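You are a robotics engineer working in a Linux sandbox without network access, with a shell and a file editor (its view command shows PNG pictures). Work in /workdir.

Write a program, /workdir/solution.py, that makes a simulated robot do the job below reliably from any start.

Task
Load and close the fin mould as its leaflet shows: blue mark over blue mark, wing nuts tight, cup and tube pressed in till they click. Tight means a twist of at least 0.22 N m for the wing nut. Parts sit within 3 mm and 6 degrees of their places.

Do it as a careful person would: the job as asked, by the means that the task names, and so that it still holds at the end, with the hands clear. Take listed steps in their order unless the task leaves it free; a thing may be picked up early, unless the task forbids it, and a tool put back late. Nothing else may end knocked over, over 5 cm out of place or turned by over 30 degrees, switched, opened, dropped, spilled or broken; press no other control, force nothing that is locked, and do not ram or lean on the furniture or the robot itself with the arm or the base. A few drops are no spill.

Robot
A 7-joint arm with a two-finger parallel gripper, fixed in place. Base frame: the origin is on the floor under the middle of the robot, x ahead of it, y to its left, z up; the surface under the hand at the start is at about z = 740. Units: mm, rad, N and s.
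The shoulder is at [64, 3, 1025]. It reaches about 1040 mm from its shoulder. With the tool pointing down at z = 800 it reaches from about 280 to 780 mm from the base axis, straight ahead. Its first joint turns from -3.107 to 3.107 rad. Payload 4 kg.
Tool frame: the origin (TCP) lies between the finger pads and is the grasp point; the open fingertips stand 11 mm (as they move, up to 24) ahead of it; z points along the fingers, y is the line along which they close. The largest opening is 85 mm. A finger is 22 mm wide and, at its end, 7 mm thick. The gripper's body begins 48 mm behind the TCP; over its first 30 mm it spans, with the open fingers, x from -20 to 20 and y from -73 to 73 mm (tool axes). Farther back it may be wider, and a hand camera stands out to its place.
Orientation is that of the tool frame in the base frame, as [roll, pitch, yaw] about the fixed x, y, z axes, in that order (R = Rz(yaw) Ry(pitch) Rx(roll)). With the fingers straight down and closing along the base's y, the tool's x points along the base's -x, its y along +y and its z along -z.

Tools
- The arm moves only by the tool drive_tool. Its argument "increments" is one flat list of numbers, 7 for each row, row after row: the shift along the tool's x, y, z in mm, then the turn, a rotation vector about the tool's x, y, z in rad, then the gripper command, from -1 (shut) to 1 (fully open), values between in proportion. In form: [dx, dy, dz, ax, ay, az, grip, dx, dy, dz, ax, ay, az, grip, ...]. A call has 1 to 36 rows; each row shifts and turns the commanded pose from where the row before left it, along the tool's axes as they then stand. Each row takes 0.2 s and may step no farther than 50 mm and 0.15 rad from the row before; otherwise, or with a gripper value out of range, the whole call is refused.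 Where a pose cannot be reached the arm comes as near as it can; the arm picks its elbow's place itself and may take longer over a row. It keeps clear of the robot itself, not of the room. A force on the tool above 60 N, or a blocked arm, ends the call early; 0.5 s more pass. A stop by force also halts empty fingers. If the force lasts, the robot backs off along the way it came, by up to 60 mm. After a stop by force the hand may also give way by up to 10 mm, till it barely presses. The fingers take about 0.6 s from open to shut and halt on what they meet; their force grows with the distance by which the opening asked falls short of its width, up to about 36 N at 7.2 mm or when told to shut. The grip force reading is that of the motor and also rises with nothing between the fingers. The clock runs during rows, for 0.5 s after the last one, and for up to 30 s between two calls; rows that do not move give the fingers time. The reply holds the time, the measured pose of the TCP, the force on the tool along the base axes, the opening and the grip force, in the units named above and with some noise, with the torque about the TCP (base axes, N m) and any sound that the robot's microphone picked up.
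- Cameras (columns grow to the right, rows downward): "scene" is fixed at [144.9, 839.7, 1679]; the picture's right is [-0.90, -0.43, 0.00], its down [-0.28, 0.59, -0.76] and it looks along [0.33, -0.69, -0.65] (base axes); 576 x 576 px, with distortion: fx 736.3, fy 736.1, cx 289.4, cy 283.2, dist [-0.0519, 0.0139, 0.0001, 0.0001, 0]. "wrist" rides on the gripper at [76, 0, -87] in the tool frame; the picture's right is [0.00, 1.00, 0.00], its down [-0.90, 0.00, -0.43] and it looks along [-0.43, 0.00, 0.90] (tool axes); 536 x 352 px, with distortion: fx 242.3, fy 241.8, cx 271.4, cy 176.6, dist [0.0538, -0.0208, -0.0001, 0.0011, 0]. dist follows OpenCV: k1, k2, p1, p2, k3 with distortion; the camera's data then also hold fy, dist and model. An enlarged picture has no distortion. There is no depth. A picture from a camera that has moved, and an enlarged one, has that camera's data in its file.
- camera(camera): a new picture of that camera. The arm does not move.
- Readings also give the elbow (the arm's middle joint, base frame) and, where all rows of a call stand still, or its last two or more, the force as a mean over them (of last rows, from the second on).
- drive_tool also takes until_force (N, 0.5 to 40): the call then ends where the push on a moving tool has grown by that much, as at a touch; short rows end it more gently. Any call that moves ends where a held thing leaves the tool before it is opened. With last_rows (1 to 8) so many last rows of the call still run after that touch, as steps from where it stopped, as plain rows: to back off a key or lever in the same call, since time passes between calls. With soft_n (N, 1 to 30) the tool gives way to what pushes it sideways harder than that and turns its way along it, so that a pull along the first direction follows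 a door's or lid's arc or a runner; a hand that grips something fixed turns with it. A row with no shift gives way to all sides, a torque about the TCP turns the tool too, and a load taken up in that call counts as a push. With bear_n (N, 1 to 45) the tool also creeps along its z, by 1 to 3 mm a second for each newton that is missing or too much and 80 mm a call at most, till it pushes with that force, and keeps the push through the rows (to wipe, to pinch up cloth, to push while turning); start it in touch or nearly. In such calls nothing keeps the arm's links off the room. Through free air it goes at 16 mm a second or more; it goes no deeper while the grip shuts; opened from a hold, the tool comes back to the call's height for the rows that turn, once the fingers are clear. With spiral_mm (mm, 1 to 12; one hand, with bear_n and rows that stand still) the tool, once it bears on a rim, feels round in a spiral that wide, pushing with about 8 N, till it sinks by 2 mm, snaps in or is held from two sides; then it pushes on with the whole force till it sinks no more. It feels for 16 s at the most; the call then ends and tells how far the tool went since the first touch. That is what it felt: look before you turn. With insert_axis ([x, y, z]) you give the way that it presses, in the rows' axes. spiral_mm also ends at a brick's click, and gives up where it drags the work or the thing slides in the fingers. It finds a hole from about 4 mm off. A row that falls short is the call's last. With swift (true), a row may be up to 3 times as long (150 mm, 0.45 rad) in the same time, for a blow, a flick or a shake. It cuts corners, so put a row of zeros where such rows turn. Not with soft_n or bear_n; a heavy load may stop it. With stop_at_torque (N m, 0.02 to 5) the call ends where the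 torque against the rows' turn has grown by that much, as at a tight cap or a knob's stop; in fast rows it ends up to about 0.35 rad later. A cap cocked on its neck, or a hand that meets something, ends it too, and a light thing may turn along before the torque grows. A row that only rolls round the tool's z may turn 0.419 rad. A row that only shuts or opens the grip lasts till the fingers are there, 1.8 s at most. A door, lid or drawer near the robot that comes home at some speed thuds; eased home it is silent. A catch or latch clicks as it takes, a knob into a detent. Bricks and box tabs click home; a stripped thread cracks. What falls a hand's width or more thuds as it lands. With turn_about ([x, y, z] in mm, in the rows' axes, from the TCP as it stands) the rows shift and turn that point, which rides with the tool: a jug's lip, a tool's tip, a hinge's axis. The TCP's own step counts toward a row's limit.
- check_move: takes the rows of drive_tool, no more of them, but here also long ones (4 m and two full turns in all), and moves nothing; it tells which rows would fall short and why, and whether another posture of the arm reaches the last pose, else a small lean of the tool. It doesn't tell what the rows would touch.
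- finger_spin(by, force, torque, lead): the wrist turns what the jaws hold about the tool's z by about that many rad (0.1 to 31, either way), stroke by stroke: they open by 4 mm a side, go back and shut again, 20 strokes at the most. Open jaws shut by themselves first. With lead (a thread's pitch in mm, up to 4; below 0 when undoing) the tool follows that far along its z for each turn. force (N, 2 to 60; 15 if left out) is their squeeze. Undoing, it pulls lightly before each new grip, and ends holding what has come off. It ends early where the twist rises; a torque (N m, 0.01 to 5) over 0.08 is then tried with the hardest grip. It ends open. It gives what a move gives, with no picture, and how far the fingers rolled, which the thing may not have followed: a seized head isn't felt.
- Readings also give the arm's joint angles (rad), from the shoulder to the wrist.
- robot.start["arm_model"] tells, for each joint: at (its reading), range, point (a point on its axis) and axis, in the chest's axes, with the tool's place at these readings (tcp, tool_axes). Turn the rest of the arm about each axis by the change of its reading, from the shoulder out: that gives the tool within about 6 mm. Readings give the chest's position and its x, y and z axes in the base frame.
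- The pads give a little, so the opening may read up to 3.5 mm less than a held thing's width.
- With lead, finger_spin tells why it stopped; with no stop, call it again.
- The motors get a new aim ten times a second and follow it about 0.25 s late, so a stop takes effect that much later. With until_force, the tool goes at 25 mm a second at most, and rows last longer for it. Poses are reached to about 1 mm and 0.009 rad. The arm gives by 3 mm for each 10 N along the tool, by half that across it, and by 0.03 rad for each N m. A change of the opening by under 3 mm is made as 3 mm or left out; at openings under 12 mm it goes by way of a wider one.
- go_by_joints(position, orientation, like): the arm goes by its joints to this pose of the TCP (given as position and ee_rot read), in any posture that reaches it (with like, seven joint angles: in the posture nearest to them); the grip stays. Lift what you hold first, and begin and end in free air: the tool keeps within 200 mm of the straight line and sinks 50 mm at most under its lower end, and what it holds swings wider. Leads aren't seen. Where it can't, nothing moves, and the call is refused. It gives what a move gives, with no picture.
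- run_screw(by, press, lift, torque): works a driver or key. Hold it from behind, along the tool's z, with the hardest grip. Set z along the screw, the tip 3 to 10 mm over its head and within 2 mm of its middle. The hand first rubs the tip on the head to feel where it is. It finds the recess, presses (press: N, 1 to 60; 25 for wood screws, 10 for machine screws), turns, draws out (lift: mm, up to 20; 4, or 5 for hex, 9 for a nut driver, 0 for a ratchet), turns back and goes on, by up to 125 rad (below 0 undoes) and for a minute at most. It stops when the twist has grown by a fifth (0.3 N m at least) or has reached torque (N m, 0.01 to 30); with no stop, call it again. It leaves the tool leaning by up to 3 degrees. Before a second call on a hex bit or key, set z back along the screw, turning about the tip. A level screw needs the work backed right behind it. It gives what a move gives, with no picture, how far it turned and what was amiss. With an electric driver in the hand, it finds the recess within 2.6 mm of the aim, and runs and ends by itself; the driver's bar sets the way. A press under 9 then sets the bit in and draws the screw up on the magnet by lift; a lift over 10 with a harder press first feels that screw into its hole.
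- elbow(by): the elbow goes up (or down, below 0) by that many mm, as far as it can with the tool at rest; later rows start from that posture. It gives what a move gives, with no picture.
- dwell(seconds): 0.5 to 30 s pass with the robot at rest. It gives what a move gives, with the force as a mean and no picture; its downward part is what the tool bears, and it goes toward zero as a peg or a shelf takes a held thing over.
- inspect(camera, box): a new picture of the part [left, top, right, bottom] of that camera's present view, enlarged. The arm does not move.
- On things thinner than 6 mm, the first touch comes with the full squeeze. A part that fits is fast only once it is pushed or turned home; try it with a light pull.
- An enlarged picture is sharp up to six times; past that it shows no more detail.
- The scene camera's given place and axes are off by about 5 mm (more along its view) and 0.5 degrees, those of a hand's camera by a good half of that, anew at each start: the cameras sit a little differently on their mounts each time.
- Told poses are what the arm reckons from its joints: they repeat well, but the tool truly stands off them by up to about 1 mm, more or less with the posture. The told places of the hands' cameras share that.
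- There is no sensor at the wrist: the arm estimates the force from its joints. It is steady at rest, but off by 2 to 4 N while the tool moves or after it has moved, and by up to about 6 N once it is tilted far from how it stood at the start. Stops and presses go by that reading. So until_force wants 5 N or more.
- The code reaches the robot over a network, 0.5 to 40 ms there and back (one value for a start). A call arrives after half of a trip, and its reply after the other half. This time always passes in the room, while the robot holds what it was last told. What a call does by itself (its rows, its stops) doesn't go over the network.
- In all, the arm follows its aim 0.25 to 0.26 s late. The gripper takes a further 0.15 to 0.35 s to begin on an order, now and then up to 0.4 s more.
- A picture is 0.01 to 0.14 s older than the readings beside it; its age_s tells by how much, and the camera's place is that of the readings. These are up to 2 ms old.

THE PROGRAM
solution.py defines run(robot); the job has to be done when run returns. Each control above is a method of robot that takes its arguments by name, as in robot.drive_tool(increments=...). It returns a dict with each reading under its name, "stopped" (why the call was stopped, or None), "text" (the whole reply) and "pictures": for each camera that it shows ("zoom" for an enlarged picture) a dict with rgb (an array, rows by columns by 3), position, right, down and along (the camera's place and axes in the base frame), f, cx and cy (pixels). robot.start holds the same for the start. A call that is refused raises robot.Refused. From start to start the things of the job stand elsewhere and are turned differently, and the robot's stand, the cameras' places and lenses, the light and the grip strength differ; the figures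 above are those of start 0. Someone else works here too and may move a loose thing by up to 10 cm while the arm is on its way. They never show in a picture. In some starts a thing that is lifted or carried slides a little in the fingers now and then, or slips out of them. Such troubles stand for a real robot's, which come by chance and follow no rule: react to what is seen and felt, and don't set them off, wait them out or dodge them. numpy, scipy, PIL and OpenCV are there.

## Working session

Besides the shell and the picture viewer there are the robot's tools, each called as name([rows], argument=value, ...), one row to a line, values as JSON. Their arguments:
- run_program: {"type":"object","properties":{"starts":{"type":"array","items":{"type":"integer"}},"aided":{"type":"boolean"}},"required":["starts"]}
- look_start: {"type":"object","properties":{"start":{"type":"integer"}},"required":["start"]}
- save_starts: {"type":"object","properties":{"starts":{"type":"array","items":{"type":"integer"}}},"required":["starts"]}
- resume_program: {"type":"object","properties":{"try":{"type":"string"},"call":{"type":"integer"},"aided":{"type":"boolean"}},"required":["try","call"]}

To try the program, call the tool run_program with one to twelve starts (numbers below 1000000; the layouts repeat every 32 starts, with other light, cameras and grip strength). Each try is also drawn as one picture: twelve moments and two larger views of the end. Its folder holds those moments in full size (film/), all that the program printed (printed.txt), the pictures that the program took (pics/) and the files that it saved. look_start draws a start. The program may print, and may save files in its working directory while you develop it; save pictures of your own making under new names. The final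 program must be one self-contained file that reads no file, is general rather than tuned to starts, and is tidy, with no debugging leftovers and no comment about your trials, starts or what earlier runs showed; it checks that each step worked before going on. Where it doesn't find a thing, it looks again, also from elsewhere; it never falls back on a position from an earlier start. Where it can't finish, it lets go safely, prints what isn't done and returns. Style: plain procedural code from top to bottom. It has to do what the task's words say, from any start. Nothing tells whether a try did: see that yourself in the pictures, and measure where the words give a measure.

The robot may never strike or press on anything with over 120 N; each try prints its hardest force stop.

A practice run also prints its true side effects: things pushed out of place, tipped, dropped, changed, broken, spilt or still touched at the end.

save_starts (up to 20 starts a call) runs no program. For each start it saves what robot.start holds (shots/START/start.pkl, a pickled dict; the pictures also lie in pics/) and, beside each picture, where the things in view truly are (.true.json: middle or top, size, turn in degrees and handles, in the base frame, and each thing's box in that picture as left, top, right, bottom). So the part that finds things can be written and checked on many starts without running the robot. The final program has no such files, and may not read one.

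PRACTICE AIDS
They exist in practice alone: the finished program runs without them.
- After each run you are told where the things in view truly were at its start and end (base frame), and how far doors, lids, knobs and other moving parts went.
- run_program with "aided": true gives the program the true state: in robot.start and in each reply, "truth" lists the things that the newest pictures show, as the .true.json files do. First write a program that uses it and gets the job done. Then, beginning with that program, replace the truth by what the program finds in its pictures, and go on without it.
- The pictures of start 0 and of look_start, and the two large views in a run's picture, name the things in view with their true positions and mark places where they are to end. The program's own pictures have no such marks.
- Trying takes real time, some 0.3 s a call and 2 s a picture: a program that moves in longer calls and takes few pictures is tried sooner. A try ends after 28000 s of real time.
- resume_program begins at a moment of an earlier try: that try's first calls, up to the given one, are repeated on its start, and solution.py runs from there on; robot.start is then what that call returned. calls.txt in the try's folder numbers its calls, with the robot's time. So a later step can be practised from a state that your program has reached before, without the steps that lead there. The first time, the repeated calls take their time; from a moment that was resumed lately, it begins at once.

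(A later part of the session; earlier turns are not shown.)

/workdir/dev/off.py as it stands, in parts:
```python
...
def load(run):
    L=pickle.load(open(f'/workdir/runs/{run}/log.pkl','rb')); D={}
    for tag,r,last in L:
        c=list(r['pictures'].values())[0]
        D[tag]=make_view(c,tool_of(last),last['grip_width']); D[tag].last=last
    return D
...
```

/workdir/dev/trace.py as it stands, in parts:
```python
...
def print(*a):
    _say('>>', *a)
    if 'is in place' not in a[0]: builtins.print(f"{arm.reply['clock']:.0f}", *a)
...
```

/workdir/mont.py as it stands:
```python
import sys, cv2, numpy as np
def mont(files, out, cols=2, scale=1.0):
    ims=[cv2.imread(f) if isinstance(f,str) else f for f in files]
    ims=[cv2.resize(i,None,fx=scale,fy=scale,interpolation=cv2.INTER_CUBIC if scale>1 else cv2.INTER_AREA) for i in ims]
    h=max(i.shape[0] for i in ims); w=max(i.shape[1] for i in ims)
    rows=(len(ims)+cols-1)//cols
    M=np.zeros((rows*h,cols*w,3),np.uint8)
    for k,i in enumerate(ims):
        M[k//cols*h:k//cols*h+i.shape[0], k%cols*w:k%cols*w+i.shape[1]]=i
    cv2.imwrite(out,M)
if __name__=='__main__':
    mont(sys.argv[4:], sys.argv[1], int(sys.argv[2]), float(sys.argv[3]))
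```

```bash
cd /workdir && cat src/g_job.py; cat dev/trace.py
```

```text
# ---------------------------------------------------------------- taking and putting down

def recheck(thing, views, reach):
    """Fit a loose thing to fresh pictures; it may have been moved."""
    form = SHAPES[thing.kind]
    screens = around(thing.T, form, thing)
    _, T = best_fit(thing.kind, [thing.T], views, reach, 0.75, screens)
    if min(quality(form, T, [view], screens) for view in views) < LOOKS[thing.kind].least - 0.08:
        world.mirages.append(thing.T[:3, 3])
        raise Trouble(f'the {thing.kind} is not where it was')
    thing.T = T


def examine(thing):
    """Measure a thing from two sides, and give the pictures."""
    form = SHAPES[thing.kind]
    middle = apply(thing.T, form.middle)
    set_opening(85)
    views = []
    for side in (-55, 55):
        travel(vantage(middle, (side, -35, 175 + form.radius / 2)))
        views.append(look(middle, form.radius + 14))
    recheck(thing, views, 6)
    return views


def measure_load(may_have_slid=True):
    """Fit the held part's pose in the fingers."""
    form = SHAPES[arm.held.kind]
    T = arm.tool @ arm.held.T
    view = look(apply(T, form.middle), min(form.radius + 10, 100), with_load=False)
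    fits = [refine([(form, np.eye(4))], T, [view], (0.3, 0.4, 0.1, 0.004, 0.004, 0.02), axes=arm.tool)]
    if may_have_slid:
        pads = apply(arm.tool, (0, 0, tip(arm.width) - 6))
        swung = [about(pads, pose(turn=arm.tool[:3, 1] * angle)) @ T for angle in np.arange(-0.6, 0.61, 0.06)]
        for guess in [T] + slide_search(form, swung, [view], 8, 1.0, plane=arm.tool[:3, (0, 2)].T)[:2]:
            fits.append(refine([(form, np.eye(4))], guess, [view], (0.7, 0.5, 2.0, 0.02, 0.05, 0.03), axes=arm.tool))
    scores = [quality(form, fit, [view]) + 0.08 * (i == 0) for i, fit in enumerate(fits)]
    if max(scores) < 0.35:
        raise Trouble(f'the {arm.held.kind} is not seen in the fingers')
    arm.held.T = inv(arm.tool) @ fits[np.argmax(scores)]


def take(thing, way, views):
    form = SHAPES[thing.kind]
    thing.T = way.start
    fingertips = apply(thing.T @ way.grip, (0, 0, tip(way.width)))
    hover = apply(thing.T, form.corners)[:, 2].max() + 18 - fingertips[2]
    set_opening(way.opening)
    travel(raised(thing.T @ way.grip, hover))
    recheck(thing, [*views, look(apply(thing.T, form.middle), min(form.radius + 14, 110))], 1.5 if views else 6)
    grip = thing.T @ way.grip
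    settle(raised(grip, hover), 1.0)
    for force in (7, 12):
        if not lower(arm.tool[2, 3] - grip[2, 3], force, 5):
            break
    if arm.tool[2, 3] > grip[2, 3] + 2.5:
        raise Trouble(f'something is in the way of the fingers at the {thing.kind}')
    settle(grip)
    jaws(0)
    if abs(arm.width - way.width) > 3:
        jaws(way.opening)
        raise Trouble(f'the fingers did not close on the {thing.kind}')
    world.loose = [other for other in world.loose if other is not thing]
    in_hand = inv(arm.tool) @ thing.T
    aside = apply(in_hand @ way.grip, (0, 0, tip(way.width)))[1]
    arm.held = Bag(kind=thing.kind, width=arm.width, home=thing.T, T=pose((0, -aside, 0)) @ in_hand)
    measure_load(may_have_slid=False)


def let_go():
    """Open the fingers a little and draw them off; give the pose in which the part was left."""
    T, arm.held = arm.tool @ arm.held.T, None
    jaws(arm.width + 8)
    glide(raised(arm.tool, 30))
    return T


def put_down(goal):
    kind = arm.held.kind
    travel(raised(goal @ inv(arm.held.T), 14))
    measure_load()
    settle(raised(goal @ inv(arm.held.T), 10), 1.0)
    lower(12, 6)
    world.loose.append(Bag(kind=kind, T=let_go()))


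def fetch(step):
    """Take a part for this step, first moving it to a handier place if need be; give its goal."""
    for moves in range(4):
        things = [thing for thing in world.loose if thing.kind == step.kind]
        if not things:
            raise Trouble(f'no {step.kind} is to be seen')
        thing = min(things, key=lambda thing: (not upright(thing.T), -norm(thing.T[:2, 3] - world.mould[:2, 3])))
        views = [] if upright(thing.T) else examine(thing)
        goals = world.mould @ step.seat @ np.array(turns(1 if step.kind in ('core', 'top') else 24))
        way = plan_move(thing, goals, step.kind == 'nut', 3.2 + moves)
        take(thing, way, views)
        if way.direct:
            return inv(world.mould) @ way.goal
        put_down(way.goal)
    raise Trouble(f'the {step.kind} does not come to lie handily')


# ---------------------------------------------------------------- the steps of the job

LEAD = 1.25 / (2 * np.pi)


def step_at(kind, place, z, depth):
    """depth is the way from the part's first touch down to its seat."""
    return Bag(kind=kind, seat=pose((*place, z)), depth=depth, begun=False)


def leaflet_steps():
    return ([step_at('dowel', hole, FACE - 16, 16) for hole in DOWEL_HOLES]
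            + [step_at('bush', pin, FLOOR, 14) for pin in PINS]
            + [step_at('core', np.mean(PINS, 0), FLOOR, 17), step_at('top', (0, 0), FACE, 26)]
            + [step_at('nut', stud, LID, 8) for stud in STUDS]
            + [step_at('cup', CUP_HOLE, LID - 8, 8), step_at('tube', VENT, LID - 8, 8)])


def over_seat(step, height):
    """The tool pose that has the held part so high over its seat, with the least turn of the hand."""
    goal = world.mould @ step.seat
    if step.kind not in ('core', 'top'):
        part = arm.tool @ arm.held.T
        goal[:3, :3] = (pose(turn=swing(part[:3, 2], UP)) @ part)[:3, :3]
    return raised(goal, height) @ inv(arm.held.T)


def way_left(step):
    return (arm.tool @ arm.held.T)[2, 3] - BENCH - step.seat[2, 3]


def check_mould(point, radius):
    if not fit_mould([look(point, radius)]):
        raise Trouble('the mould is not where it was')


def aim(step):
    """Bring the held part just over its seat, going by pictures of both."""
    for _ in range(3):
        measure_load()
        if step.kind != 'top':
            check_mould(apply(world.mould, step.seat[:3, 3] * (1, 1, 0) + UP * FACE), 75)
        goal = over_seat(step, step.depth + 10)
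        if not np.isfinite(strain(goal)) or step.kind == 'nut' and goal[2, 2] > -0.997:
            raise Trouble(f'the {step.kind} has turned in the fingers')
        if off_by(goal) < 2.5:
            break
        travel(goal)
    settle(over_seat(step, step.depth + 3), 0.45)


def sink(step, feel):
    """Lower the held part into its seat; tell whether it has entered."""
    for force in (6, 11):
        if way_left(step) > 2.2:
            lower(way_left(step) + 0.7, force)
    if feel and way_left(step) > step.depth - 4.5:
        drive([STILL] * 2, bear_n=8, spiral_mm=4, insert_axis=[float(v) for v in -arm.tool[2, :3]])
    return way_left(step) < step.depth - 4.5


def start_thread(step):
    """Set the held nut on its stud and turn it; tell by a light pull whether the thread has caught."""
    lower(8, 6, 2)
    stud = (world.mould @ step.seat)[:3, 3]
    angles = np.linspace(0, arm.reply['joint angles'][6] + 2.4, 40)
    poses = [about(stud, spin(-angle)) @ raised(arm.tool, -1.8 - LEAD * angle) for angle in angles]
    drive(rows_through([arm.tool, *poses], 3), stop_at_torque=0.6)
    drive(rows_through([arm.tool, raised(arm.tool, 1.8)], 3))
    before = arm.tool
    caught = glide(raised(before, 6), 2, until_force=7) and arm.tool[2, 3] < before[2, 3] + 3
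    if not caught:
        travel(about(stud, spin(angles[-1])) @ raised(before, 10))
    return caught


def insert(step, goal):
    hover = raised(world.mould @ goal, step.depth + 10) @ inv(arm.held.T)
    if step.kind == 'top':
        aside = [pose(world.mould[:3, 1] * side + UP * 25) @ hover for side in (-125, 125)]
        travel(min(aside, key=lambda T: strain(T) + norm(T[:3, 3] - arm.tool[:3, 3]) / 500))
        check_mould(world.mould[:3, 3], 200)
        hover = over_seat(step, step.depth + 10)
    travel(hover)
    for attempt in range(3):
        aim(step)
        step.begun, arm.clicked = True, False
        if start_thread(step) if step.kind == 'nut' else sink(step, attempt > 0):
            let_go()
            return
        glide(over_seat(step, step.depth + 10), 5)
    raise Trouble(f'the {step.kind} does not go in')


def find_in_seat(step):
    """The pose of the part that stands in or over this seat, or None."""
    form = SHAPES[step.kind]
    head = apply(step.seat, form.middle * (1, 1, 2))
    set_opening(85)
    travel(vantage(apply(world.mould, head), (0, 20, 175 + form.radius / 2)))
    wide, close = (look(apply(world.mould, head), radius) for radius in (form.radius + 60, form.radius + 12))
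    if step.kind != 'top' and not fit_mould([wide], screens=[(form, world.mould @ step.seat)]):
        raise Trouble('the mould is not where it was')
    screens = around(world.mould @ step.seat, form)
    ways = turns(18, full=np.pi) if step.kind == 'nut' else turns(1)
    guesses = [raised(world.mould @ step.seat @ way, z) for way in ways for z in np.arange(0, step.depth + 1, 1.5)]
    T = max(guesses, key=lambda T: agreement(form, T, [close], np.zeros((1, 3)), 0.8, screens)[0])
    T = refine([(form, np.eye(4))], T, [close], (0.15, 0.15, 2, 0.01, 0.01, 0.1), screens=screens)
    return T if quality(form, T, [close], screens) > 0.35 else None


def press(step, T, force):
    """Push the part down: the cup in a grip from above, the others with the fingertips."""
    form = SHAPES[step.kind]
    opening, width, depth = (46, 31.6, 14) if step.kind == 'cup' else (0, 0, 0)
    head = apply(T, form.middle * (0.6, 0, 2))
    poses = np.array([pose(head) @ turn @ DOWN @ pose((0, 0, depth - tip(width))) for turn in turns(24)])
    goal = poses[np.minimum(pose_costs(poses, [opening], danger_maps(scenery())), 100 + strain(poses)).argmin()]
    jaws(opening)
    travel(raised(goal, 25))
    settle(raised(goal, depth + 6))
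    if depth:
        lower(depth + 6, 8)
        jaws(0)
    lower(arm.tool[2, 3] - goal[2, 3] + T[2, 3] - BENCH - step.seat[2, 3] + 4 + 0.3 * force, force, 2)
    if depth:
        glide(goal, 2, until_force=force)
        jaws(opening)
    glide(raised(goal, 25))


def twist_felt():
    """Turn on in small steps while the nut resists; give the twist that it bears in the end."""
    for count in range(14):
        drive([[0, 0, 0, 0, 0, 0.04], STILL, STILL])
        twist = arm.reply['ft_torque'][2]
        if twist > 0.6 or count > 5 and twist < 0.2:
            break
    return twist


def tighten(step, T):
    """Turn the nut down by half turns; tell whether it ended tight."""
    lowest = BENCH + step.seat[2, 3]
    foot = max(T[2, 3], lowest)
    centre = (world.mould @ step.seat)[:3, 3]

    def grip_at(heading):
        return pose((*centre[:2], max(foot, lowest) + 5.5 + tip(15))) @ spin(heading) @ DOWN

    heading = min(bearing(T[:3, 0]) + np.array([0, np.pi]), key=lambda h: abs(posture(grip_at(h))[2] - 0.4))
    set_opening(56)
    travel(raised(grip_at(heading), 25))
    glide(grip_at(heading), 6)
    tight = False
    for _ in range(20):
        settle(grip_at(heading), 1.0)
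        jaws(0)
        if not 12 < arm.width < 19:
            break
        while not tight and arm.reply['joint angles'][6] > -1.7:
            angle = min(arm.reply['joint angles'][6] + 1.9, 3.1)
            count = int(angle / (0.26 if foot > lowest + 1.2 else 0.13)) + 1
            before = arm.tool
            stopped = drive([[0, 0, LEAD * angle / count * (foot > lowest), 0, 0, angle / count]] * count,
                            stop_at_torque=0.4)
            foot -= LEAD * abs(turn_of(inv(before) @ arm.tool)[2])
            if not stopped:
                break
            tight = twist_felt() > 0.42
        heading = bearing(arm.tool[:3, 0]) + np.pi
        if tight:
            break
        jaws(56)
        drive([[0, 0, 0, 0, 0, -np.pi / 8]] * 8)
    jaws(56)
    glide(raised(arm.tool, 30))
    note(arm.robot.elbow(by=300))
    return tight


def do_step(step):
    T = find_in_seat(step) if step.begun else None
    if T is None:
        insert(step, fetch(step))
        T = find_in_seat(step)
    fast = step.kind not in ('nut', 'cup', 'tube') or step.kind != 'nut' and arm.clicked
    for _ in range(3):
        if T is None:
            raise Trouble(f'the {step.kind} is not in its seat')
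        if fast and T[2, 3] < BENCH + step.seat[2, 3] + 2:
            step.seat = step.seat @ spin(bearing((inv(world.mould) @ T)[:3, 0]) * (step.kind == 'nut'))
            world.done.append(step)
            return
        if step.kind == 'nut':
            fast = tighten(step, T)
        else:
            press(step, T, 38 if step.kind in ('cup', 'tube') else 14)
            fast = fast or arm.clicked
        T = find_in_seat(step)
    raise Trouble(f'the {step.kind} does not go home')


# ---------------------------------------------------------------- the whole job

def begin(robot):
    arm.robot, arm.held, arm.clicked = robot, None, False
    note(robot.start)
    set_opening(arm.width)
    joints = np.array(robot.start['arm_model']['point'])
    arm.shoulder = np.array(robot.start['chest position']) + (*joints[0, :2], joints[1, 2])
    arm.upper, arm.fore = norm(joints[3] - joints[1]), norm(joints[5] - joints[3])
    arm.hand = norm(robot.start['arm_model']['tcp'] - joints[5])
    picture = robot.camera(camera='wrist')['pictures']['wrist']
    view = make_view(picture, arm.tool, arm.width)
    lens.nominal, lens.f, lens.centre, lens.size = inv(arm.tool) @ view.told, view.f, view.centre, view.size
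    lens.mount, lens.scale = np.eye(4), 1.0
    world.mould, world.calibrated = None, False
    world.done, world.loose, world.clutter, world.mirages = [], [], [], []


def clear_hand():
    """Put back what is held and rise from the bench."""
    try:
        if arm.held:
            put_down(arm.held.home)
    except Trouble as trouble:
        print('While putting back:', trouble)
        if arm.held:
            lower(arm.tool[2, 3] - BENCH, 6)
            let_go()
    glide(raised(arm.tool, max(0, BENCH + 130 - arm.tool[2, 3])), 15)


def run(robot):
    begin(robot)
    steps = leaflet_steps()
    lost, setbacks = True, 0
    while len(world.done) < len(steps) and setbacks < 6:
        step = steps[len(world.done)]
        try:
            if lost:
                clear_hand()
                unwind()
                survey()
                lost = False
            do_step(step)
            setbacks = 0
            print(f'The {step.kind} is in place.')
        except (Trouble, robot.Refused) as trouble:
            print(f'At the {step.kind}:', trouble)
            lost, setbacks = True, setbacks + 1
    clear_hand()
    left = [step.kind for step in steps[len(world.done):]]
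    print('Not done: ' + ', '.join(left) if left else 'The mould is loaded and closed.')


# ================================================================ DEV TRACE (not part of the final program)
import pickle, time, traceback, builtins
np.set_printoptions(suppress=True, linewidth=220, precision=2)
_depth = [0]; _views = []; _shots = [0]
_tracefile = open('trace.txt', 'w')
def _say(*a): builtins.print(f"{arm.reply['clock']:6.1f}" + '  ' * _depth[0], *a, file=_tracefile, flush=True)
def print(*a):
    _say('>>', *a)
    if 'is in place' not in a[0]: builtins.print(f"{arm.reply['clock']:.0f}", *a)
def _short(v):
    if isinstance(v, np.ndarray) and v.shape == (4, 4):
        return f"[{v[0,3]:.1f},{v[1,3]:.1f},{v[2,3]:.1f} h{np.degrees(bearing(v[:3,0])):.0f} t{np.degrees(np.arccos(min(1,abs(v[2,2])))):.1f}]"
    if isinstance(v, Bag):
        if hasattr(v, 'cost'): return f"way(c{v.cost:.2f} w{v.width} o{v.opening} pick{_short(v.start@v.grip)} place{_short(v.goal@v.grip)})"
        return getattr(v, 'kind', 'bag') + (_short(v.T) if hasattr(v, 'T') else '')
    if isinstance(v, (float, np.floating)): return f'{v:.2f}'
    if isinstance(v, (list, tuple, np.ndarray)): return '..'
    return str(v)
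def _wrap(name, after=None):
    f = globals()[name]
    def g(*a, **k):
        head = name + '(' + ','.join(_short(x) for x in a) + ')'
        _depth[0] += 1
        try: r = f(*a, **k)
        finally: _depth[0] -= 1
        _say(head, '->', _short(r), after(r, *a) if after else '')
        return r
    globals()[name] = g
def _state(*a):
    r = arm.reply
    return f"{_short(arm.tool)} F{r['contact_force']} Tz{r['ft_torque'][2]} w{arm.width} q{np.round(r['joint angles'],1)[[2,5,6]]}" + (' CLICK' if arm.clicked else '')
_quality = quality; _lastq = [None]; _qs = []
def quality(form, T, views, screens=()):
    q = _quality(form, T, views, screens); _lastq[0] = (form, T, views, screens, q); _qs.append(q); return q
def _overlay(tag, form=None, T=None):
    f, t, views, screens, q = _lastq[0]
    form, T = form or f, t if T is None else T
    v = views[-1]; im = np.ascontiguousarray(v.rgb[:, :, ::-1]).astype(np.uint8)
    P, N = edges(form, T, v, screens)
    for u in project(v, P) if len(P) else []: cv2.circle(im, (int(u[0] * 16), int(u[1] * 16)), 12, (0, 255, 0), -1, cv2.LINE_AA, 4)
    q = _quality(form, T, [v], screens); _shots[0] += 1
    cv2.putText(im, f"{_shots[0]} {tag} t{arm.reply['clock']:.0f} q{q:.2f}", (4, 16), 0, .55, (255, 255, 0), 1, cv2.LINE_AA)
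    cv2.imwrite(f'o{_shots[0]:03d}_{tag}.jpg', im)
    return f'q{q:.2f} n{len(P)} #{_shots[0]}'
def _failing(name):
    f = globals()[name]
    def g(*a, **k):
        try: return f(*a, **k)
        except Trouble:
            _say(name, 'FAILED', _overlay(name + '_failed')); raise
    globals()[name] = g
_failing('recheck'); _failing('measure_load')
_wrap('recheck', lambda r, t, *a: _overlay('recheck'))
_wrap('measure_load', lambda r, *a: f"{arm.held.T[:3,3]} z{arm.held.T[:3,2]} x{arm.held.T[:3,0]} w{arm.width} " + _overlay('load', None, arm.tool @ arm.held.T))
_wrap('fit_mould', lambda r, *a: _short(world.mould) + ' ' + _overlay('mould'))
_wrap('find_in_seat', lambda r, s: (f'dz {r[2,3]-BENCH-s.seat[2,3]:.1f} ' if r is not None else '') + _overlay('seat'))
_wrap('calibrate', lambda *a: f'{lens.mount[:3,3]} {np.degrees(turn_of(lens.mount))} {lens.scale:.4f}')
_wrap('survey', lambda *a: ' '.join(_short(t) for t in world.loose) + ' leaflet ' + ' '.join(_short(T) for f, T in world.clutter))
_wrap('plan_move', lambda r, *a: '' if r.direct else 'VIA'); _wrap('put_down')
_wrap('lower', lambda *a: _state())
_wrap('sink', lambda r, s, *a: f'left {way_left(s):.1f}')
for _n in ('start_thread', 'twist_felt', 'tighten', 'press', 'take'): _wrap(_n, _state)
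_note = note; _detail = open('detail.txt', 'w'); _named = set('take put_down travel glide settle lower jaws aim sink start_thread press tighten twist_felt let_go examine find_in_seat scan calibrate unwind clear_hand'.split())
def note(reply):
    _note(reply)
    _detail.write(f"{reply['clock']:6.1f} {'/'.join(f.name for f in traceback.extract_stack()[:-1] if f.name in _named)} {_state()} g{reply['gripper_force']} {(reply['stopped'] or '')[:60]}\n"); _detail.flush()
    odd = [l for l in reply['text'].splitlines() if l.split(':')[0] not in ('clock', 'position', 'ee_rot', 'contact_force', 'ft_torque', 'grip_width', 'gripper_force', 'joint angles', 'elbow', 'chest position', 'chest axes', 'mean force', "joints allow a turn about the tool's z of") and 'as much as was asked' not in l and reply['clock'] > 0]
    if odd: _say('!!', ' | '.join(odd)[:200], _state())
_scan = scan; _scans = []
def scan():
    views = _scan()
    _scans.append([dict(rgb=v.rgb.astype(np.uint8), told=v.told, f=v.f, centre=v.centre, tool=v.screens[0][1]) for v in views])
    pickle.dump((_scans, lens.mount, lens.scale), open('scans.pkl', 'wb'))
    return views
_run = run
def run(robot):
    try: _run(robot)
    except Exception: builtins.print(traceback.format_exc())
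    pickle.dump((_scans, lens.mount, lens.scale), open('scans.pkl', 'wb'))
```

```bash
cd /workdir && ls; ls runs | tail -20; ls shots/0 shots/0/pics; python3 -c "
import json,glob
f=glob.glob('shots/0/pics/*scene*.true.json')[0]
d=json.load(open(f))
for t in (d if isinstance(d,list) else d.get('things',d)): print(t)
" | cut -c1-330; cat dev/off.py; cat build.sh tr.sh
```

```text
__pycache__
build.sh
dev
mont.py
pics
runs
shots
solution.py
src
start0
tr.sh
v
008_start0
009_start0
010_start0
011_start0
012_start1
012_start14
012_start3
012_start4
012_start6
012_start9
013_start3
013_start4
014_start0
014_start1
014_start14
014_start18
014_start2
014_start4
014_start6
014_start9
shots/0:
pics
start.pkl

shots/0/pics:
000_scene.json
000_scene.png
000_scene.true.json
000_wrist.json
000_wrist.png
000_wrist.true.json
{'name': 'fin mould', 'centre': [557.0, 45.0, 770.0], 'size': [244.0, 146.0, 60.0], 'yaw': -9.0, 'tilt': 0, 'foot_top_z': [740.0, 800.0], 'box': [195, 302, 356, 413]}
{'name': 'steel dowel', 'centre': [747.0, 23.0, 758.0], 'size': [10.0, 10.0, 36.0], 'yaw': -100.0, 'tilt': 0, 'foot_top_z': [740.0, 776.0], 'box': [185, 302, 193, 318]}
{'name': 'steel dowel', 'centre': [532.0, -172.0, 758.0], 'size': [10.0, 10.0, 36.0], 'yaw': 136.0, 'tilt': 0, 'foot_top_z': [740.0, 776.0], 'box': [334, 272, 339, 288]}
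{'name': 'brass bush', 'centre': [731.0, -106.0, 749.0], 'size': [14.0, 13.0, 17.0], 'yaw': 168.0, 'tilt': 0, 'foot_top_z': [740.0, 757.0], 'box': [226, 270, 234, 281]}
{'name': 'brass bush', 'centre': [785.0, -183.0, 749.0], 'size': [14.0, 13.0, 17.0], 'yaw': -48.0, 'tilt': 0, 'foot_top_z': [740.0, 757.0], 'box': [222, 242, 229, 252]}
{'name': 'green fin core', 'centre': [494.0, -294.0, 749.0], 'size': [132.0, 58.0, 17.0], 'yaw': 116.0, 'tilt': 0, 'foot_top_z': [740.0, 757.0], 'box': [359, 231, 393, 277]}
{'name': 'mould top', 'centre': [606.0, 224.0, 764.0], 'size': [220.0, 110.0, 48.0], 'yaw': 6.0, 'tilt': 0, 'foot_top_z': [740.0, 788.0], 'box': [123, 372, 274, 464]}
{'name': 'wing nut', 'centre': [792.0, -377.0, 751.0], 'size': [42.0, 23.0, 22.0], 'yaw': 68.0, 'tilt': 0, 'foot_top_z': [740.0, 762.0], 'box': [258, 190, 272, 204]}
{'name': 'wing nut', 'centre': [627.0, -280.0, 751.0], 'size': [42.0, 23.0, 22.0], 'yaw': 11.0, 'tilt': 0, 'foot_top_z': [740.0, 762.0], 'box': [304, 234, 324, 247]}
{'name': 'red pouring cup', 'centre': [636.0, -188.0, 755.0], 'size': [32.0, 30.0, 40.0], 'yaw': 77.0, 'tilt': 90, 'foot_top_z': [740.0, 770.0], 'box': [279, 251, 301, 272]}
{'name': 'white vent tube', 'centre': [705.0, -298.0, 775.0], 'size': [13.0, 12.0, 50.0], 'yaw': -90.0, 'tilt': 0, 'foot_top_z': [750.0, 800.0], 'box': [281, 205, 288, 225]}
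import glob, pickle, sys, time
sys.path.insert(0,'/workdir')
from mont import mont
for f in sorted(glob.glob('/workdir/src/*.py')): exec(compile(open(f).read(),f,'exec'))
np.set_printoptions(suppress=True, linewidth=200, precision=3)
lens.mount=np.eye(4); lens.scale=1.0
def tool_of(r):
    T=np.eye(4); T[:3,:3]=Rotation.from_euler('xyz',r['ee_rot']).as_matrix(); T[:3,3]=r['position']; return T
def load(run):
    L=pickle.load(open(f'/workdir/runs/{run}/log.pkl','rb')); D={}
    for tag,r,last in L:
        c=list(r['pictures'].values())[0]
        D[tag]=make_view(c,tool_of(last),last['grip_width']); D[tag].last=last
    return D
def truth(s): return pickle.load(open(f'/workdir/runs/012_start{s}/truth.pkl','rb'))
def draw(view,parts,screens=(),k=2,im=None,col=(0,255,0)):
    if im is None: im=cv2.resize(np.ascontiguousarray(view.rgb[:,:,::-1]).astype(np.uint8),None,fx=k,fy=k,interpolation=cv2.INTER_CUBIC)
    for form,T in parts:
        P,N=edges(form,T,view,[*screens,*(p for p in parts if p[1] is not T)])
        if len(P)==0: continue
        for u in (project(view,P)+.5)*k-.5: cv2.circle(im,(int(round(u[0]*16)),int(round(u[1]*16))),16,col,-1,cv2.LINE_AA,4)
    return im
I4=np.eye(4)
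STARTS=(1,3,4,6,9,14)
def scans(run):
    S,m,s=pickle.load(open(f'/workdir/runs/{run}/scans.pkl','rb')); lens.mount,lens.scale=m,s; out=[]
    for scan_ in S:
        vs=[]
        for d in scan_:
            T=d['told']; pic=dict(rgb=d['rgb'],right=T[:3,0],down=T[:3,1],along=T[:3,2],position=T[:3,3],f=d['f'],cx=d['centre'][0],cy=d['centre'][1])
            vs.append(make_view(pic,d['tool'],85))
        out.append(vs)
    return out
def sh(v): return f"[{v[0,3]:.0f},{v[1,3]:.0f},{v[2,3]:.0f} h{np.degrees(bearing(v[:3,0])):.0f} z{np.degrees(bearing(v[:3,2])):.0f} t{np.degrees(np.arccos(np.clip(v[2,2],-1,1))):.0f}]"
#!/bin/bash
# ./build.sh            -> solution.py from src/*.py
# ./build.sh dev/x.py   -> the same with dev files appended
cd /workdir && cat src/*.py "$@" > solution.py && python3 -m py_compile solution.py && wc -l solution.py
#!/bin/bash
# tr.sh run t0 t1 [file] [width]
awk -v a=$2 -v b=$3 '$1>=a && $1<=b' /workdir/runs/$1/${4:-trace}.txt | cut -c1-${5:-200}
```

```bash
cd /workdir && for s in 4 6 9 18; do echo == $s; grep -n "measure_load\|sink\|>>\|!!" runs/014_start$s/trace.txt | cut -c1-200 | head -50; done
```

```text
== 4
8:  68.4   measure_load() -> None [ 0.4   0.6  41.42] z[-0.  0. -1.] x[ 1.  0. -0.] w9.9 q0.53 n48 #4
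10:  72.2 measure_load() -> None [ 0.14  0.03 41.39] z[-0.  0. -1.] x[ 1.  0. -0.] w9.9 q0.46 n41 #5
13:  78.2 sink(dowel,False) -> True left 0.0
16:  82.0 >> The dowel is in place.
20:  90.7   measure_load() -> None [ 0.04 -0.63 41.2 ] z[ 0.  0. -1.] x[ 1. -0.  0.] w9.6 q0.48 n38 #10
22:  95.1 measure_load() -> None [ 0.27 -1.09 41.22] z[ 0.  0. -1.] x[ 1. -0.  0.] w9.6 q0.55 n47 #11
25: 100.8 sink(dowel,False) -> True left 0.3
28: 104.6 >> The dowel is in place.
32: 115.1   measure_load() -> None [ 0.58 -1.02 34.2 ] z[-0.  0. -1.] x[ 1.    0.01 -0.  ] w14.1 q0.82 n69 #16
34: 118.9 measure_load() -> None [ 0.48 -1.27 34.19] z[-0.  0. -1.] x[ 1.    0.01 -0.  ] w14.1 q0.81 n67 #17
37: 124.6 sink(bush,False) -> True left -0.8
40: 128.7 >> The bush is in place.
44: 138.7   measure_load() -> None [-0.46 -1.04 34.8 ] z[-0. -0. -1.] x[ 1.  0. -0.] w13.6 q0.81 n67 #22
46: 142.6 measure_load() -> None [-0.85 -1.11 34.76] z[-0. -0. -1.] x[ 1.  0. -0.] w13.6 q0.82 n67 #23
49: 148.3 sink(bush,False) -> True left -1.1
52: 152.6 >> The bush is in place.
56: 163.4   measure_load() -> None [-27.92  -0.15  30.18] z[-0. -0. -1.] x[ 1.   -0.01 -0.  ] w55.7 q0.81 n89 #28
58: 169.2 measure_load() -> None [-25.98  -0.18  30.45] z[-0.01  0.01 -1.  ] x[ 1.    0.   -0.01] w55.7 q0.84 n89 #29
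60: 170.3 measure_load() -> None [-25.93  -0.32  30.52] z[-0.02  0.01 -1.  ] x[ 1.    0.   -0.02] w55.7 q0.81 n89 #31
63: 176.0 sink(core,False) -> True left 0.1
66: 179.6 >> The core is in place.
70: 193.1   measure_load() -> None [ 1.23 -0.66 48.75] z[ 0.01  0.   -1.  ] x[-1.    0.   -0.01] w17.9 q0.85 n159 #36
73: 201.8 measure_load() -> None [-0.68  0.03 48.56] z[ 0.01 -0.01 -1.  ] x[-1.    0.   -0.01] w17.9 q0.80 n145 #38
74: 202.9 measure_load() -> None [-0.8   0.35 48.56] z[ 0.01 -0.01 -1.  ] x[-1.    0.   -0.01] w17.9 q0.80 n144 #39
76: 209.1 sink(top,False) -> True left 0.0
78: 213.4 >> The top is in place.
82: 225.3   measure_load() -> None [ 0.88 -0.82 29.19] z[-0. -0. -1.] x[ 1.   -0.01 -0.  ] w15.2 q0.63 n117 #42
84: 229.7 measure_load() -> None [ 1.42 -0.76 30.38] z[-0.03 -0.   -1.  ] x[ 1.    0.   -0.03] w15.2 q0.54 n118 #43
86: 230.9 measure_load() -> None [ 1.31 -0.47 30.37] z[-0.03 -0.   -1.  ] x[ 1.    0.01 -0.03] w15.2 q0.53 n113 #45
92: 382.5   !! stopped in row 13: the torque grew by the amount asked; the commanded pose is now the measured one [497.6,4.4,822.8 h62 t0.4] F[1.3, 0.2, 0.8] Tz-0.26 w15.7 q[-1.1  1.   0.2]
94: 391.6   !! out of reach, approached as far as the arm can: row 1 [497.5,4.5,852.7 h53 t0.4] F[0.6, 1.0, 0.4] Tz-0.09 w55.7 q[-0.3  0.8  0.7]
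98: 392.9 >> The nut is in place.
102: 403.2   measure_load() -> None [-0.51 -0.99 29.5 ] z[-0.  0. -1.] x[ 1.   -0.01 -0.  ] w15.2 q0.67 n115 #52
104: 408.2 measure_load() -> None [-0.17 -0.06 29.53] z[-0.  0. -1.] x[ 1.   -0.01 -0.  ] w15.2 q0.46 n113 #53
110: 548.9   !! stopped in row 6: the torque grew by the amount asked; the commanded pose is now the measured one [459.6,189.5,822.9 h98 t0.1] F[1.1, 1.5, 0.4] Tz-0.3 w16.0 q[-0.4  0.7  1. ]
112: 559.8   !! out of reach, approached as far as the arm can: row 1 [459.4,190.1,853.0 h85 t0.1] F[0.6, 0.3, -0.4] Tz-0.15 w56.3 q[-0.1  0.8  1. ]
116: 560.8 >> The nut is in place.
121: 587.7   measure_load() -> None [-26.08  -0.65  19.81] z[ 1. -0.  0.] x[-0.    0.01  1.  ] w30.7 q0.75 n92 #61
123: 592.7   measure_load() -> None [-25.65  -0.81  19.86] z[ 1.   -0.01  0.  ] x[-0.    0.01  1.  ] w30.7 q0.79 n107 #62
130: 612.8   measure_load() -> None [-18.04  -0.45  34.39] z[ 0.71 -0.01 -0.71] x[ 0.71 -0.01  0.71] w32.0 q0.68 n116 #65
132: 618.6 measure_load() -> None [-16.92  -0.62  34.44] z[ 0.71 -0.01 -0.71] x[ 0.71 -0.    0.71] w32.0 q0.81 n117 #66
136: 625.1 sink(cup,False) -> True left 2.2
140: 642.5     !! heard: snap [487.8,48.2,831.7 h90 t0.5] F[-4.7, 1.8, 28.7] Tz-0.12 w31.7 q[-0.1  0.7  1.4] CLICK
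145: 647.5 >> The cup is in place.
149: 663.6   measure_load() -> None [-0.77 -0.46 52.1 ] z[-0.  0. -1.] x[ 1.  0. -0.] w12.5 q0.44 n38 #73
151: 669.8 measure_load() -> None [-2.7  -0.69 57.46] z[-0.  0. -1.] x[ 1.  0. -0.] w12.5 q0.56 n41 #74
153: 671.7 measure_load() -> None [-2.56 -0.8  57.47] z[-0.  0. -1.] x[ 1.  0. -0.] w12.5 q0.58 n42 #76
157: 677.9 sink(tube,False) -> True left 2.8
164: 694.4 >> At the tube: the tube is not in its seat
169: 747.1 >> At the tube: no tube is to be seen
== 6
8:  61.5   measure_load() -> None [-0.18 -0.82 41.9 ] z[-0.  0. -1.] x[ 1.  0. -0.] w10.1 q0.35 n50 #4
10:  66.9 measure_load() -> None [ 0.01 -1.11 41.91] z[-0.  0. -1.] x[ 1.  0. -0.] w10.1 q0.66 n50 #5
13:  72.6 sink(dowel,False) -> True left -0.5
16:  76.9 >> The dowel is in place.
20:  89.2   measure_load() -> None [-0.03 -0.3  41.32] z[-0. -0. -1.] x[ 1.  0. -0.] w10.1 q0.49 n42 #10
22:  93.6 measure_load() -> None [10.27 -0.33 35.92] z[-0.19 -0.   -0.98] x[ 0.98  0.   -0.19] w10.1 q0.60 n43 #11
24:  95.2 measure_load() -> None [-0.81 -0.57 42.28] z[-0.01  0.   -1.  ] x[ 1.    0.   -0.01] w10.1 q0.60 n44 #13
26:  97.5 measure_load() -> None [-2.94 -0.79 46.74] z[-0.05 -0.   -1.  ] x[ 1.    0.01 -0.05] w10.1 q0.63 n50 #15
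30: 106.1 sink(dowel,False) -> True left 10.7
33: 109.7 >> At the dowel: the dowel is not in its seat
42: 180.4   measure_load() -> None [-6.59  0.22 47.13] z[ 0.51  0.01 -0.86] x[0.86 0.01 0.51] w10.1 q0.54 n36 #24
44: 186.6 measure_load() -> None [-9.29 -0.22 49.99] z[ 0.56  0.   -0.83] x[0.83 0.01 0.56] w10.1 q0.78 n50 #25
46: 188.6 measure_load() -> None [-9.45 -0.08 49.98] z[ 0.56  0.   -0.83] x[0.83 0.   0.56] w10.1 q0.78 n50 #27
50: 195.3 sink(dowel,False) -> True left -1.2
53: 200.2 >> The dowel is in place.
57: 212.8   measure_load() -> None [-0.11 -0.66 34.19] z[-0. -0. -1.] x[ 1. -0. -0.] w13.3 q0.76 n58 #32
59: 219.0 measure_load() -> None [-0.27 -0.64 34.17] z[-0. -0. -1.] x[ 1. -0. -0.] w13.3 q0.72 n58 #33
61: 220.2 measure_load() -> None [-0.08 -0.8  34.19] z[-0. -0. -1.] x[ 1. -0. -0.] w13.3 q0.72 n59 #35
64: 223.9 sink(bush,False) -> True left -0.7
67: 228.1 >> The bush is in place.
71: 241.1   measure_load() -> None [ 0.48 -0.63 34.4 ] z[ 0. -0. -1.] x[ 1. -0.  0.] w14.0 q0.79 n65 #40
73: 247.1 measure_load() -> None [ 0.52  0.67 33.69] z[-0.02  0.01 -1.  ] x[ 1.   -0.   -0.02] w14.0 q0.82 n69 #41
75: 249.1 measure_load() -> None [ 0.64  0.86 33.7 ] z[-0.02  0.01 -1.  ] x[ 1.   -0.   -0.02] w14.0 q0.81 n68 #43
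78: 254.6 sink(bush,False) -> True left -0.1
81: 258.6 >> The bush is in place.
85: 273.3   measure_load() -> None [-28.69  -0.18  29.18] z[ 0.   -0.01 -1.  ] x[ 1. -0.  0.] w55.6 q0.80 n86 #48
87: 278.5 measure_load() -> None [-26.4    0.59  28.41] z[ 0.01 -0.   -1.  ] x[ 1.   -0.    0.01] w55.6 q0.81 n90 #49
89: 279.6 measure_load() -> None [-26.28   0.43  28.51] z[ 0.01 -0.   -1.  ] x[ 1.   -0.    0.01] w55.6 q0.82 n86 #51
92: 285.4 sink(core,False) -> True left 0.2
95: 289.3 >> The core is in place.
99: 297.2   measure_load() -> None [ 1.82  0.36 48.82] z[ 0. -0. -1.] x[-1.  0. -0.] w17.8 q0.82 n136 #56
102: 305.3 measure_load() -> None [-0.12 -0.41 48.77] z[-0. -0. -1.] x[-1.  0.  0.] w17.8 q0.78 n137 #58
104: 311.8 sink(top,False) -> True left 0.3
106: 316.7 >> The top is in place.
110: 331.9   measure_load() -> None [ 0.14 -1.07 28.7 ] z[ 0.  0. -1.] x[1.   0.01 0.  ] w15.0 q0.60 n112 #61
112: 340.7 measure_load() -> None [-6.82 -0.27 33.66] z[ 0.19  0.01 -0.98] x[0.98 0.01 0.19] w15.0 q0.53 n115 #62
114: 340.7 >> At the nut: the nut has turned in the fingers
115: 349.4   measure_load() -> None [-6.23 -0.83 35.07] z[ 0.18  0.   -0.98] x[0.98 0.   0.18] w15.0 q0.53 n116 #64
123: 398.1   measure_load() -> None [-0.15  0.43 29.09] z[ 0.   -0.01 -1.  ] x[ 1. -0.  0.] w15.0 q0.63 n110 #67
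125: 404.5 measure_load() -> None [-0.39  0.2  29.07] z[ 0.   -0.01 -1.  ] x[ 1.   -0.01  0.  ] w15.0 q0.58 n108 #68
127: 406.5 measure_load() -> None [-0.66  0.1  29.04] z[ 0.   -0.01 -1.  ] x[ 1.   -0.01  0.  ] w15.0 q0.54 n108 #70
129: 406.5 >> At the nut: the mould is not where it was
130: 413.2   measure_load() -> None [-0.38  0.47 29.07] z[ 0.   -0.01 -1.  ] x[ 1.   -0.01  0.  ] w15.0 q0.55 n111 #72
138: 458.5   measure_load() -> None [-0.49  0.62 29.79] z[-0. -0. -1.] x[ 1.    0.01 -0.  ] w15.0 q0.68 n112 #75
140: 464.9 measure_load() -> None [-0.74  0.33 29.76] z[-0. -0. -1.] x[ 1.  0. -0.] w15.0 q0.51 n106 #76
142: 464.9 >> At the nut: the mould is not where it was
143: 471.5   measure_load() -> None [-0.69  0.49 29.77] z[-0. -0. -1.] x[ 1. -0. -0.] w15.0 q0.58 n108 #78
151: 514.0   measure_load() -> None [-0.13  0.5  29.2 ] z[ 0. -0. -1.] x[ 1.   -0.01  0.  ] w15.0 q0.61 n108 #81
153: 520.6 measure_load() -> None [-0.23  0.44 29.19] z[ 0. -0. -1.] x[ 1.   -0.01  0.  ] w15.0 q0.59 n108 #82
155: 522.6 measure_load() -> None [-0.35  0.08 29.18] z[ 0. -0. -1.] x[ 1. -0.  0.] w15.0 q0.52 n105 #84
== 9
8:  60.0   measure_load() -> None [ 0.08  0.45 42.41] z[-0.01 -0.   -1.  ] x[ 1.    0.   -0.01] w9.9 q0.33 n43 #4
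10:  65.7 measure_load() -> None [-2.37  0.81 45.56] z[-0.03  0.   -1.  ] x[ 1.    0.   -0.03] w9.9 q0.69 n46 #5
12:  67.6 measure_load() -> None [-2.24  1.04 45.57] z[-0.03  0.   -1.  ] x[ 1.    0.   -0.03] w9.9 q0.64 n45 #7
15:  73.3 sink(dowel,False) -> True left 0.3
18:  77.2 >> The dowel is in place.
22:  91.6   measure_load() -> None [-0.32  0.44 40.69] z[ 0.    0.01 -1.  ] x[1. 0. 0.] w9.9 q0.38 n41 #12
24:  95.6 measure_load() -> None [-5.03  0.64 47.92] z[-0.06  0.01 -1.  ] x[ 1.    0.   -0.06] w9.9 q0.56 n47 #13
26:  97.8 measure_load() -> None [-4.89  0.69 47.92] z[-0.06  0.01 -1.  ] x[ 1.    0.   -0.06] w9.9 q0.57 n47 #15
30: 104.6 sink(dowel,False) -> True left 9.6
33: 108.4 >> At the dowel: the dowel is not in its seat
39: 150.8 >> At the dowel: the dowel is not where it was
45: 190.5 >> At the dowel: the dowel is not where it was
51: 231.9 >> At the dowel: the dowel is not where it was
57: 275.9 >> At the dowel: the dowel is not where it was
63: 316.1 >> At the dowel: the dowel is not where it was
64: 318.1 >> Not done: dowel, bush, bush, core, top, nut, nut, cup, tube
== 18
8:  66.8   measure_load() -> None [-0.64  0.41 41.71] z[ 0.  0. -1.] x[1.   0.01 0.  ] w10.1 q0.58 n43 #4
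10:  72.4 measure_load() -> None [-0.7   0.05 41.7 ] z[ 0.  0. -1.] x[1.   0.01 0.  ] w10.1 q0.61 n40 #5
13:  77.1 sink(dowel,False) -> True left -0.1
16:  81.4 >> The dowel is in place.
20:  94.8   measure_load() -> None [-3.58 -0.79 46.11] z[ 0.12  0.   -0.99] x[ 0.99 -0.    0.12] w10.1 q0.47 n45 #10
22:  99.6 measure_load() -> None [-3.34 -0.97 46.12] z[ 0.12  0.01 -0.99] x[0.99 0.   0.12] w10.1 q0.60 n50 #11
25: 105.3 sink(dowel,False) -> True left -0.3
28: 109.6 >> The dowel is in place.
32: 118.1   measure_load() -> None [-0.35 -0.35 34.19] z[-0.  0. -1.] x[ 1.  0. -0.] w13.7 q0.77 n62 #16
34: 123.7 measure_load() -> None [ 1.87 -0.73 33.39] z[-0.02  0.   -1.  ] x[ 1.    0.   -0.02] w13.7 q0.83 n61 #17
36: 124.8 measure_load() -> None [ 1.59 -0.83 33.36] z[-0.02  0.   -1.  ] x[ 1.    0.   -0.02] w13.7 q0.83 n61 #19
39: 130.5 sink(bush,False) -> True left -0.1
42: 135.0 >> The bush is in place.
46: 141.5   measure_load() -> None [-0.13 -0.67 34.08] z[-0.    0.01 -1.  ] x[ 1.  0. -0.] w13.9 q0.76 n63 #24
48: 145.5 measure_load() -> None [-0.04 -0.75 34.09] z[-0.    0.01 -1.  ] x[ 1.  0. -0.] w13.9 q0.81 n64 #25
51: 148.3 sink(bush,False) -> True left 0.0
54: 152.2 >> The bush is in place.
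58: 163.3   measure_load() -> None [-28.11  -0.46  30.21] z[-0.  0. -1.] x[ 1.    0.01 -0.  ] w55.7 q0.82 n86 #30
60: 168.8 measure_load() -> None [-28.34  -0.26  30.12] z[-0.  0. -1.] x[ 1.    0.01 -0.  ] w55.7 q0.81 n88 #31
64: 175.6 sink(core,False) -> False left 14.3
65: 176.9 measure_load() -> None [-29.28  -0.41  28.78] z[ 0.07  0.01 -1.  ] x[1.   0.01 0.07] w55.7 q0.79 n79 #33
67: 178.2 measure_load() -> None [-29.13  -0.59  28.8 ] z[ 0.06  0.01 -1.  ] x[1.   0.01 0.06] w55.7 q0.81 n78 #35
70: 183.9 sink(core,True) -> True left 0.1
73: 187.7 >> The core is in place.
77: 200.5   measure_load() -> None [-2.86 -0.89 48.85] z[ 0. -0. -1.] x[ 1. -0.  0.] w18.0 q0.79 n134 #40
80: 208.6 measure_load() -> None [-3.71 -0.82 48.85] z[ 0. -0. -1.] x[ 1.   -0.    0.01] w18.0 q0.74 n133 #42
82: 215.6 sink(top,False) -> True left 0.0
84: 219.8 >> The top is in place.
88: 230.3   measure_load() -> None [ 0.6  -0.73 28.6 ] z[-0. -0. -1.] x[-1.   -0.01  0.  ] w15.1 q0.68 n115 #45
90: 235.4 measure_load() -> None [ 0.71  0.07 28.61] z[-0. -0. -1.] x[-1.   -0.02  0.  ] w15.1 q0.53 n105 #46
96: 392.4   !! stopped in row 10: the torque grew by the amount asked; the commanded pose is now the measured one [596.1,58.2,822.4 h71 t0.2] F[-0.4, -0.9, -0.7] Tz-0.04 w15.6 q[-1.   1.2  0.5]
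98: 403.8   !! out of reach, approached as far as the arm can: row 1 [595.9,58.5,852.2 h57 t0.3] F[-0.2, 0.1, -0.1] Tz-0.15 w55.7 q[-0.1  1.   0.8]
102: 405.3 >> The nut is in place.
106: 416.1   measure_load() -> None [-4.07 -0.69 30.16] z[ 0.26  0.   -0.97] x[ 0.01 -1.   -0.  ] w41.3 q0.47 n139 #53
108: 420.9   measure_load() -> None [-3.79 -1.01 30.18] z[ 0.26  0.   -0.97] x[ 0.01 -1.   -0.  ] w41.3 q0.42 n142 #54
114: 434.5   measure_load() -> None [ 0.22 -0.42 29.43] z[-0. -0. -1.] x[-1. -0.  0.] w16.1 q0.33 n119 #56
116: 440.7   measure_load FAILED q0.31 n118 #57
117: 440.7 >> At the nut: the nut is not seen in the fingers
118: 446.9   measure_load() -> None [ 0.23 -0.54 29.42] z[-0. -0. -1.] x[-1. -0.  0.] w16.1 q0.35 n119 #58
126: 496.1   measure_load() -> None [ 0.31 -0.63 28.71] z[ 0.01 -0.   -1.  ] x[ 1.   -0.01  0.01] w15.1 q0.60 n111 #61
128: 502.1 measure_load() -> None [-2.14  0.01 36.82] z[-0.05  0.   -1.  ] x[ 1.    0.   -0.05] w15.1 q0.49 n112 #62
130: 504.2 measure_load() -> None [-2.29  0.14 36.81] z[-0.05  0.   -1.  ] x[ 1.    0.01 -0.05] w15.1 q0.50 n111 #64
134: 530.1 measure_load() -> None [-2.37  0.27 36.81] z[-0.05  0.   -1.  ] x[ 1.    0.01 -0.05] w15.1 q0.51 n113 #66
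138: 555.9 measure_load() -> None [-2.33  0.28 36.81] z[-0.05  0.   -1.  ] x[ 1.    0.01 -0.05] w15.1 q0.49 n111 #68
141: 581.9   !! out of reach, approached as far as the arm can: row 1 [753.8,-31.9,845.9 h104 t3.8] F[0.6, -0.7, 0.6] Tz0.02 w15.1 q[-0.4  1.4  1.7]
143: 584.8 >> At the nut: the nut does not go in
144: 590.6   measure_load() -> None [-2.42 -0.52 36.8 ] z[-0.05  0.   -1.  ] x[ 1.    0.02 -0.05] w15.1 q0.33 n111 #70
154: 639.8   measure_load() -> None [-0.17 -0.52 29.01] z[ 0. -0. -1.] x[ 1.   -0.01  0.  ] w15.1 q0.60 n109 #75
156: 646.2 measure_load() -> None [-2.7   0.08 36.78] z[-0.04 -0.01 -1.  ] x[ 1.    0.   -0.04] w15.1 q0.50 n112 #76
158: 648.1 measure_load() -> None [-2.86  0.33 36.77] z[-0.04 -0.01 -1.  ] x[ 1.    0.01 -0.04] w15.1 q0.54 n114 #78
```

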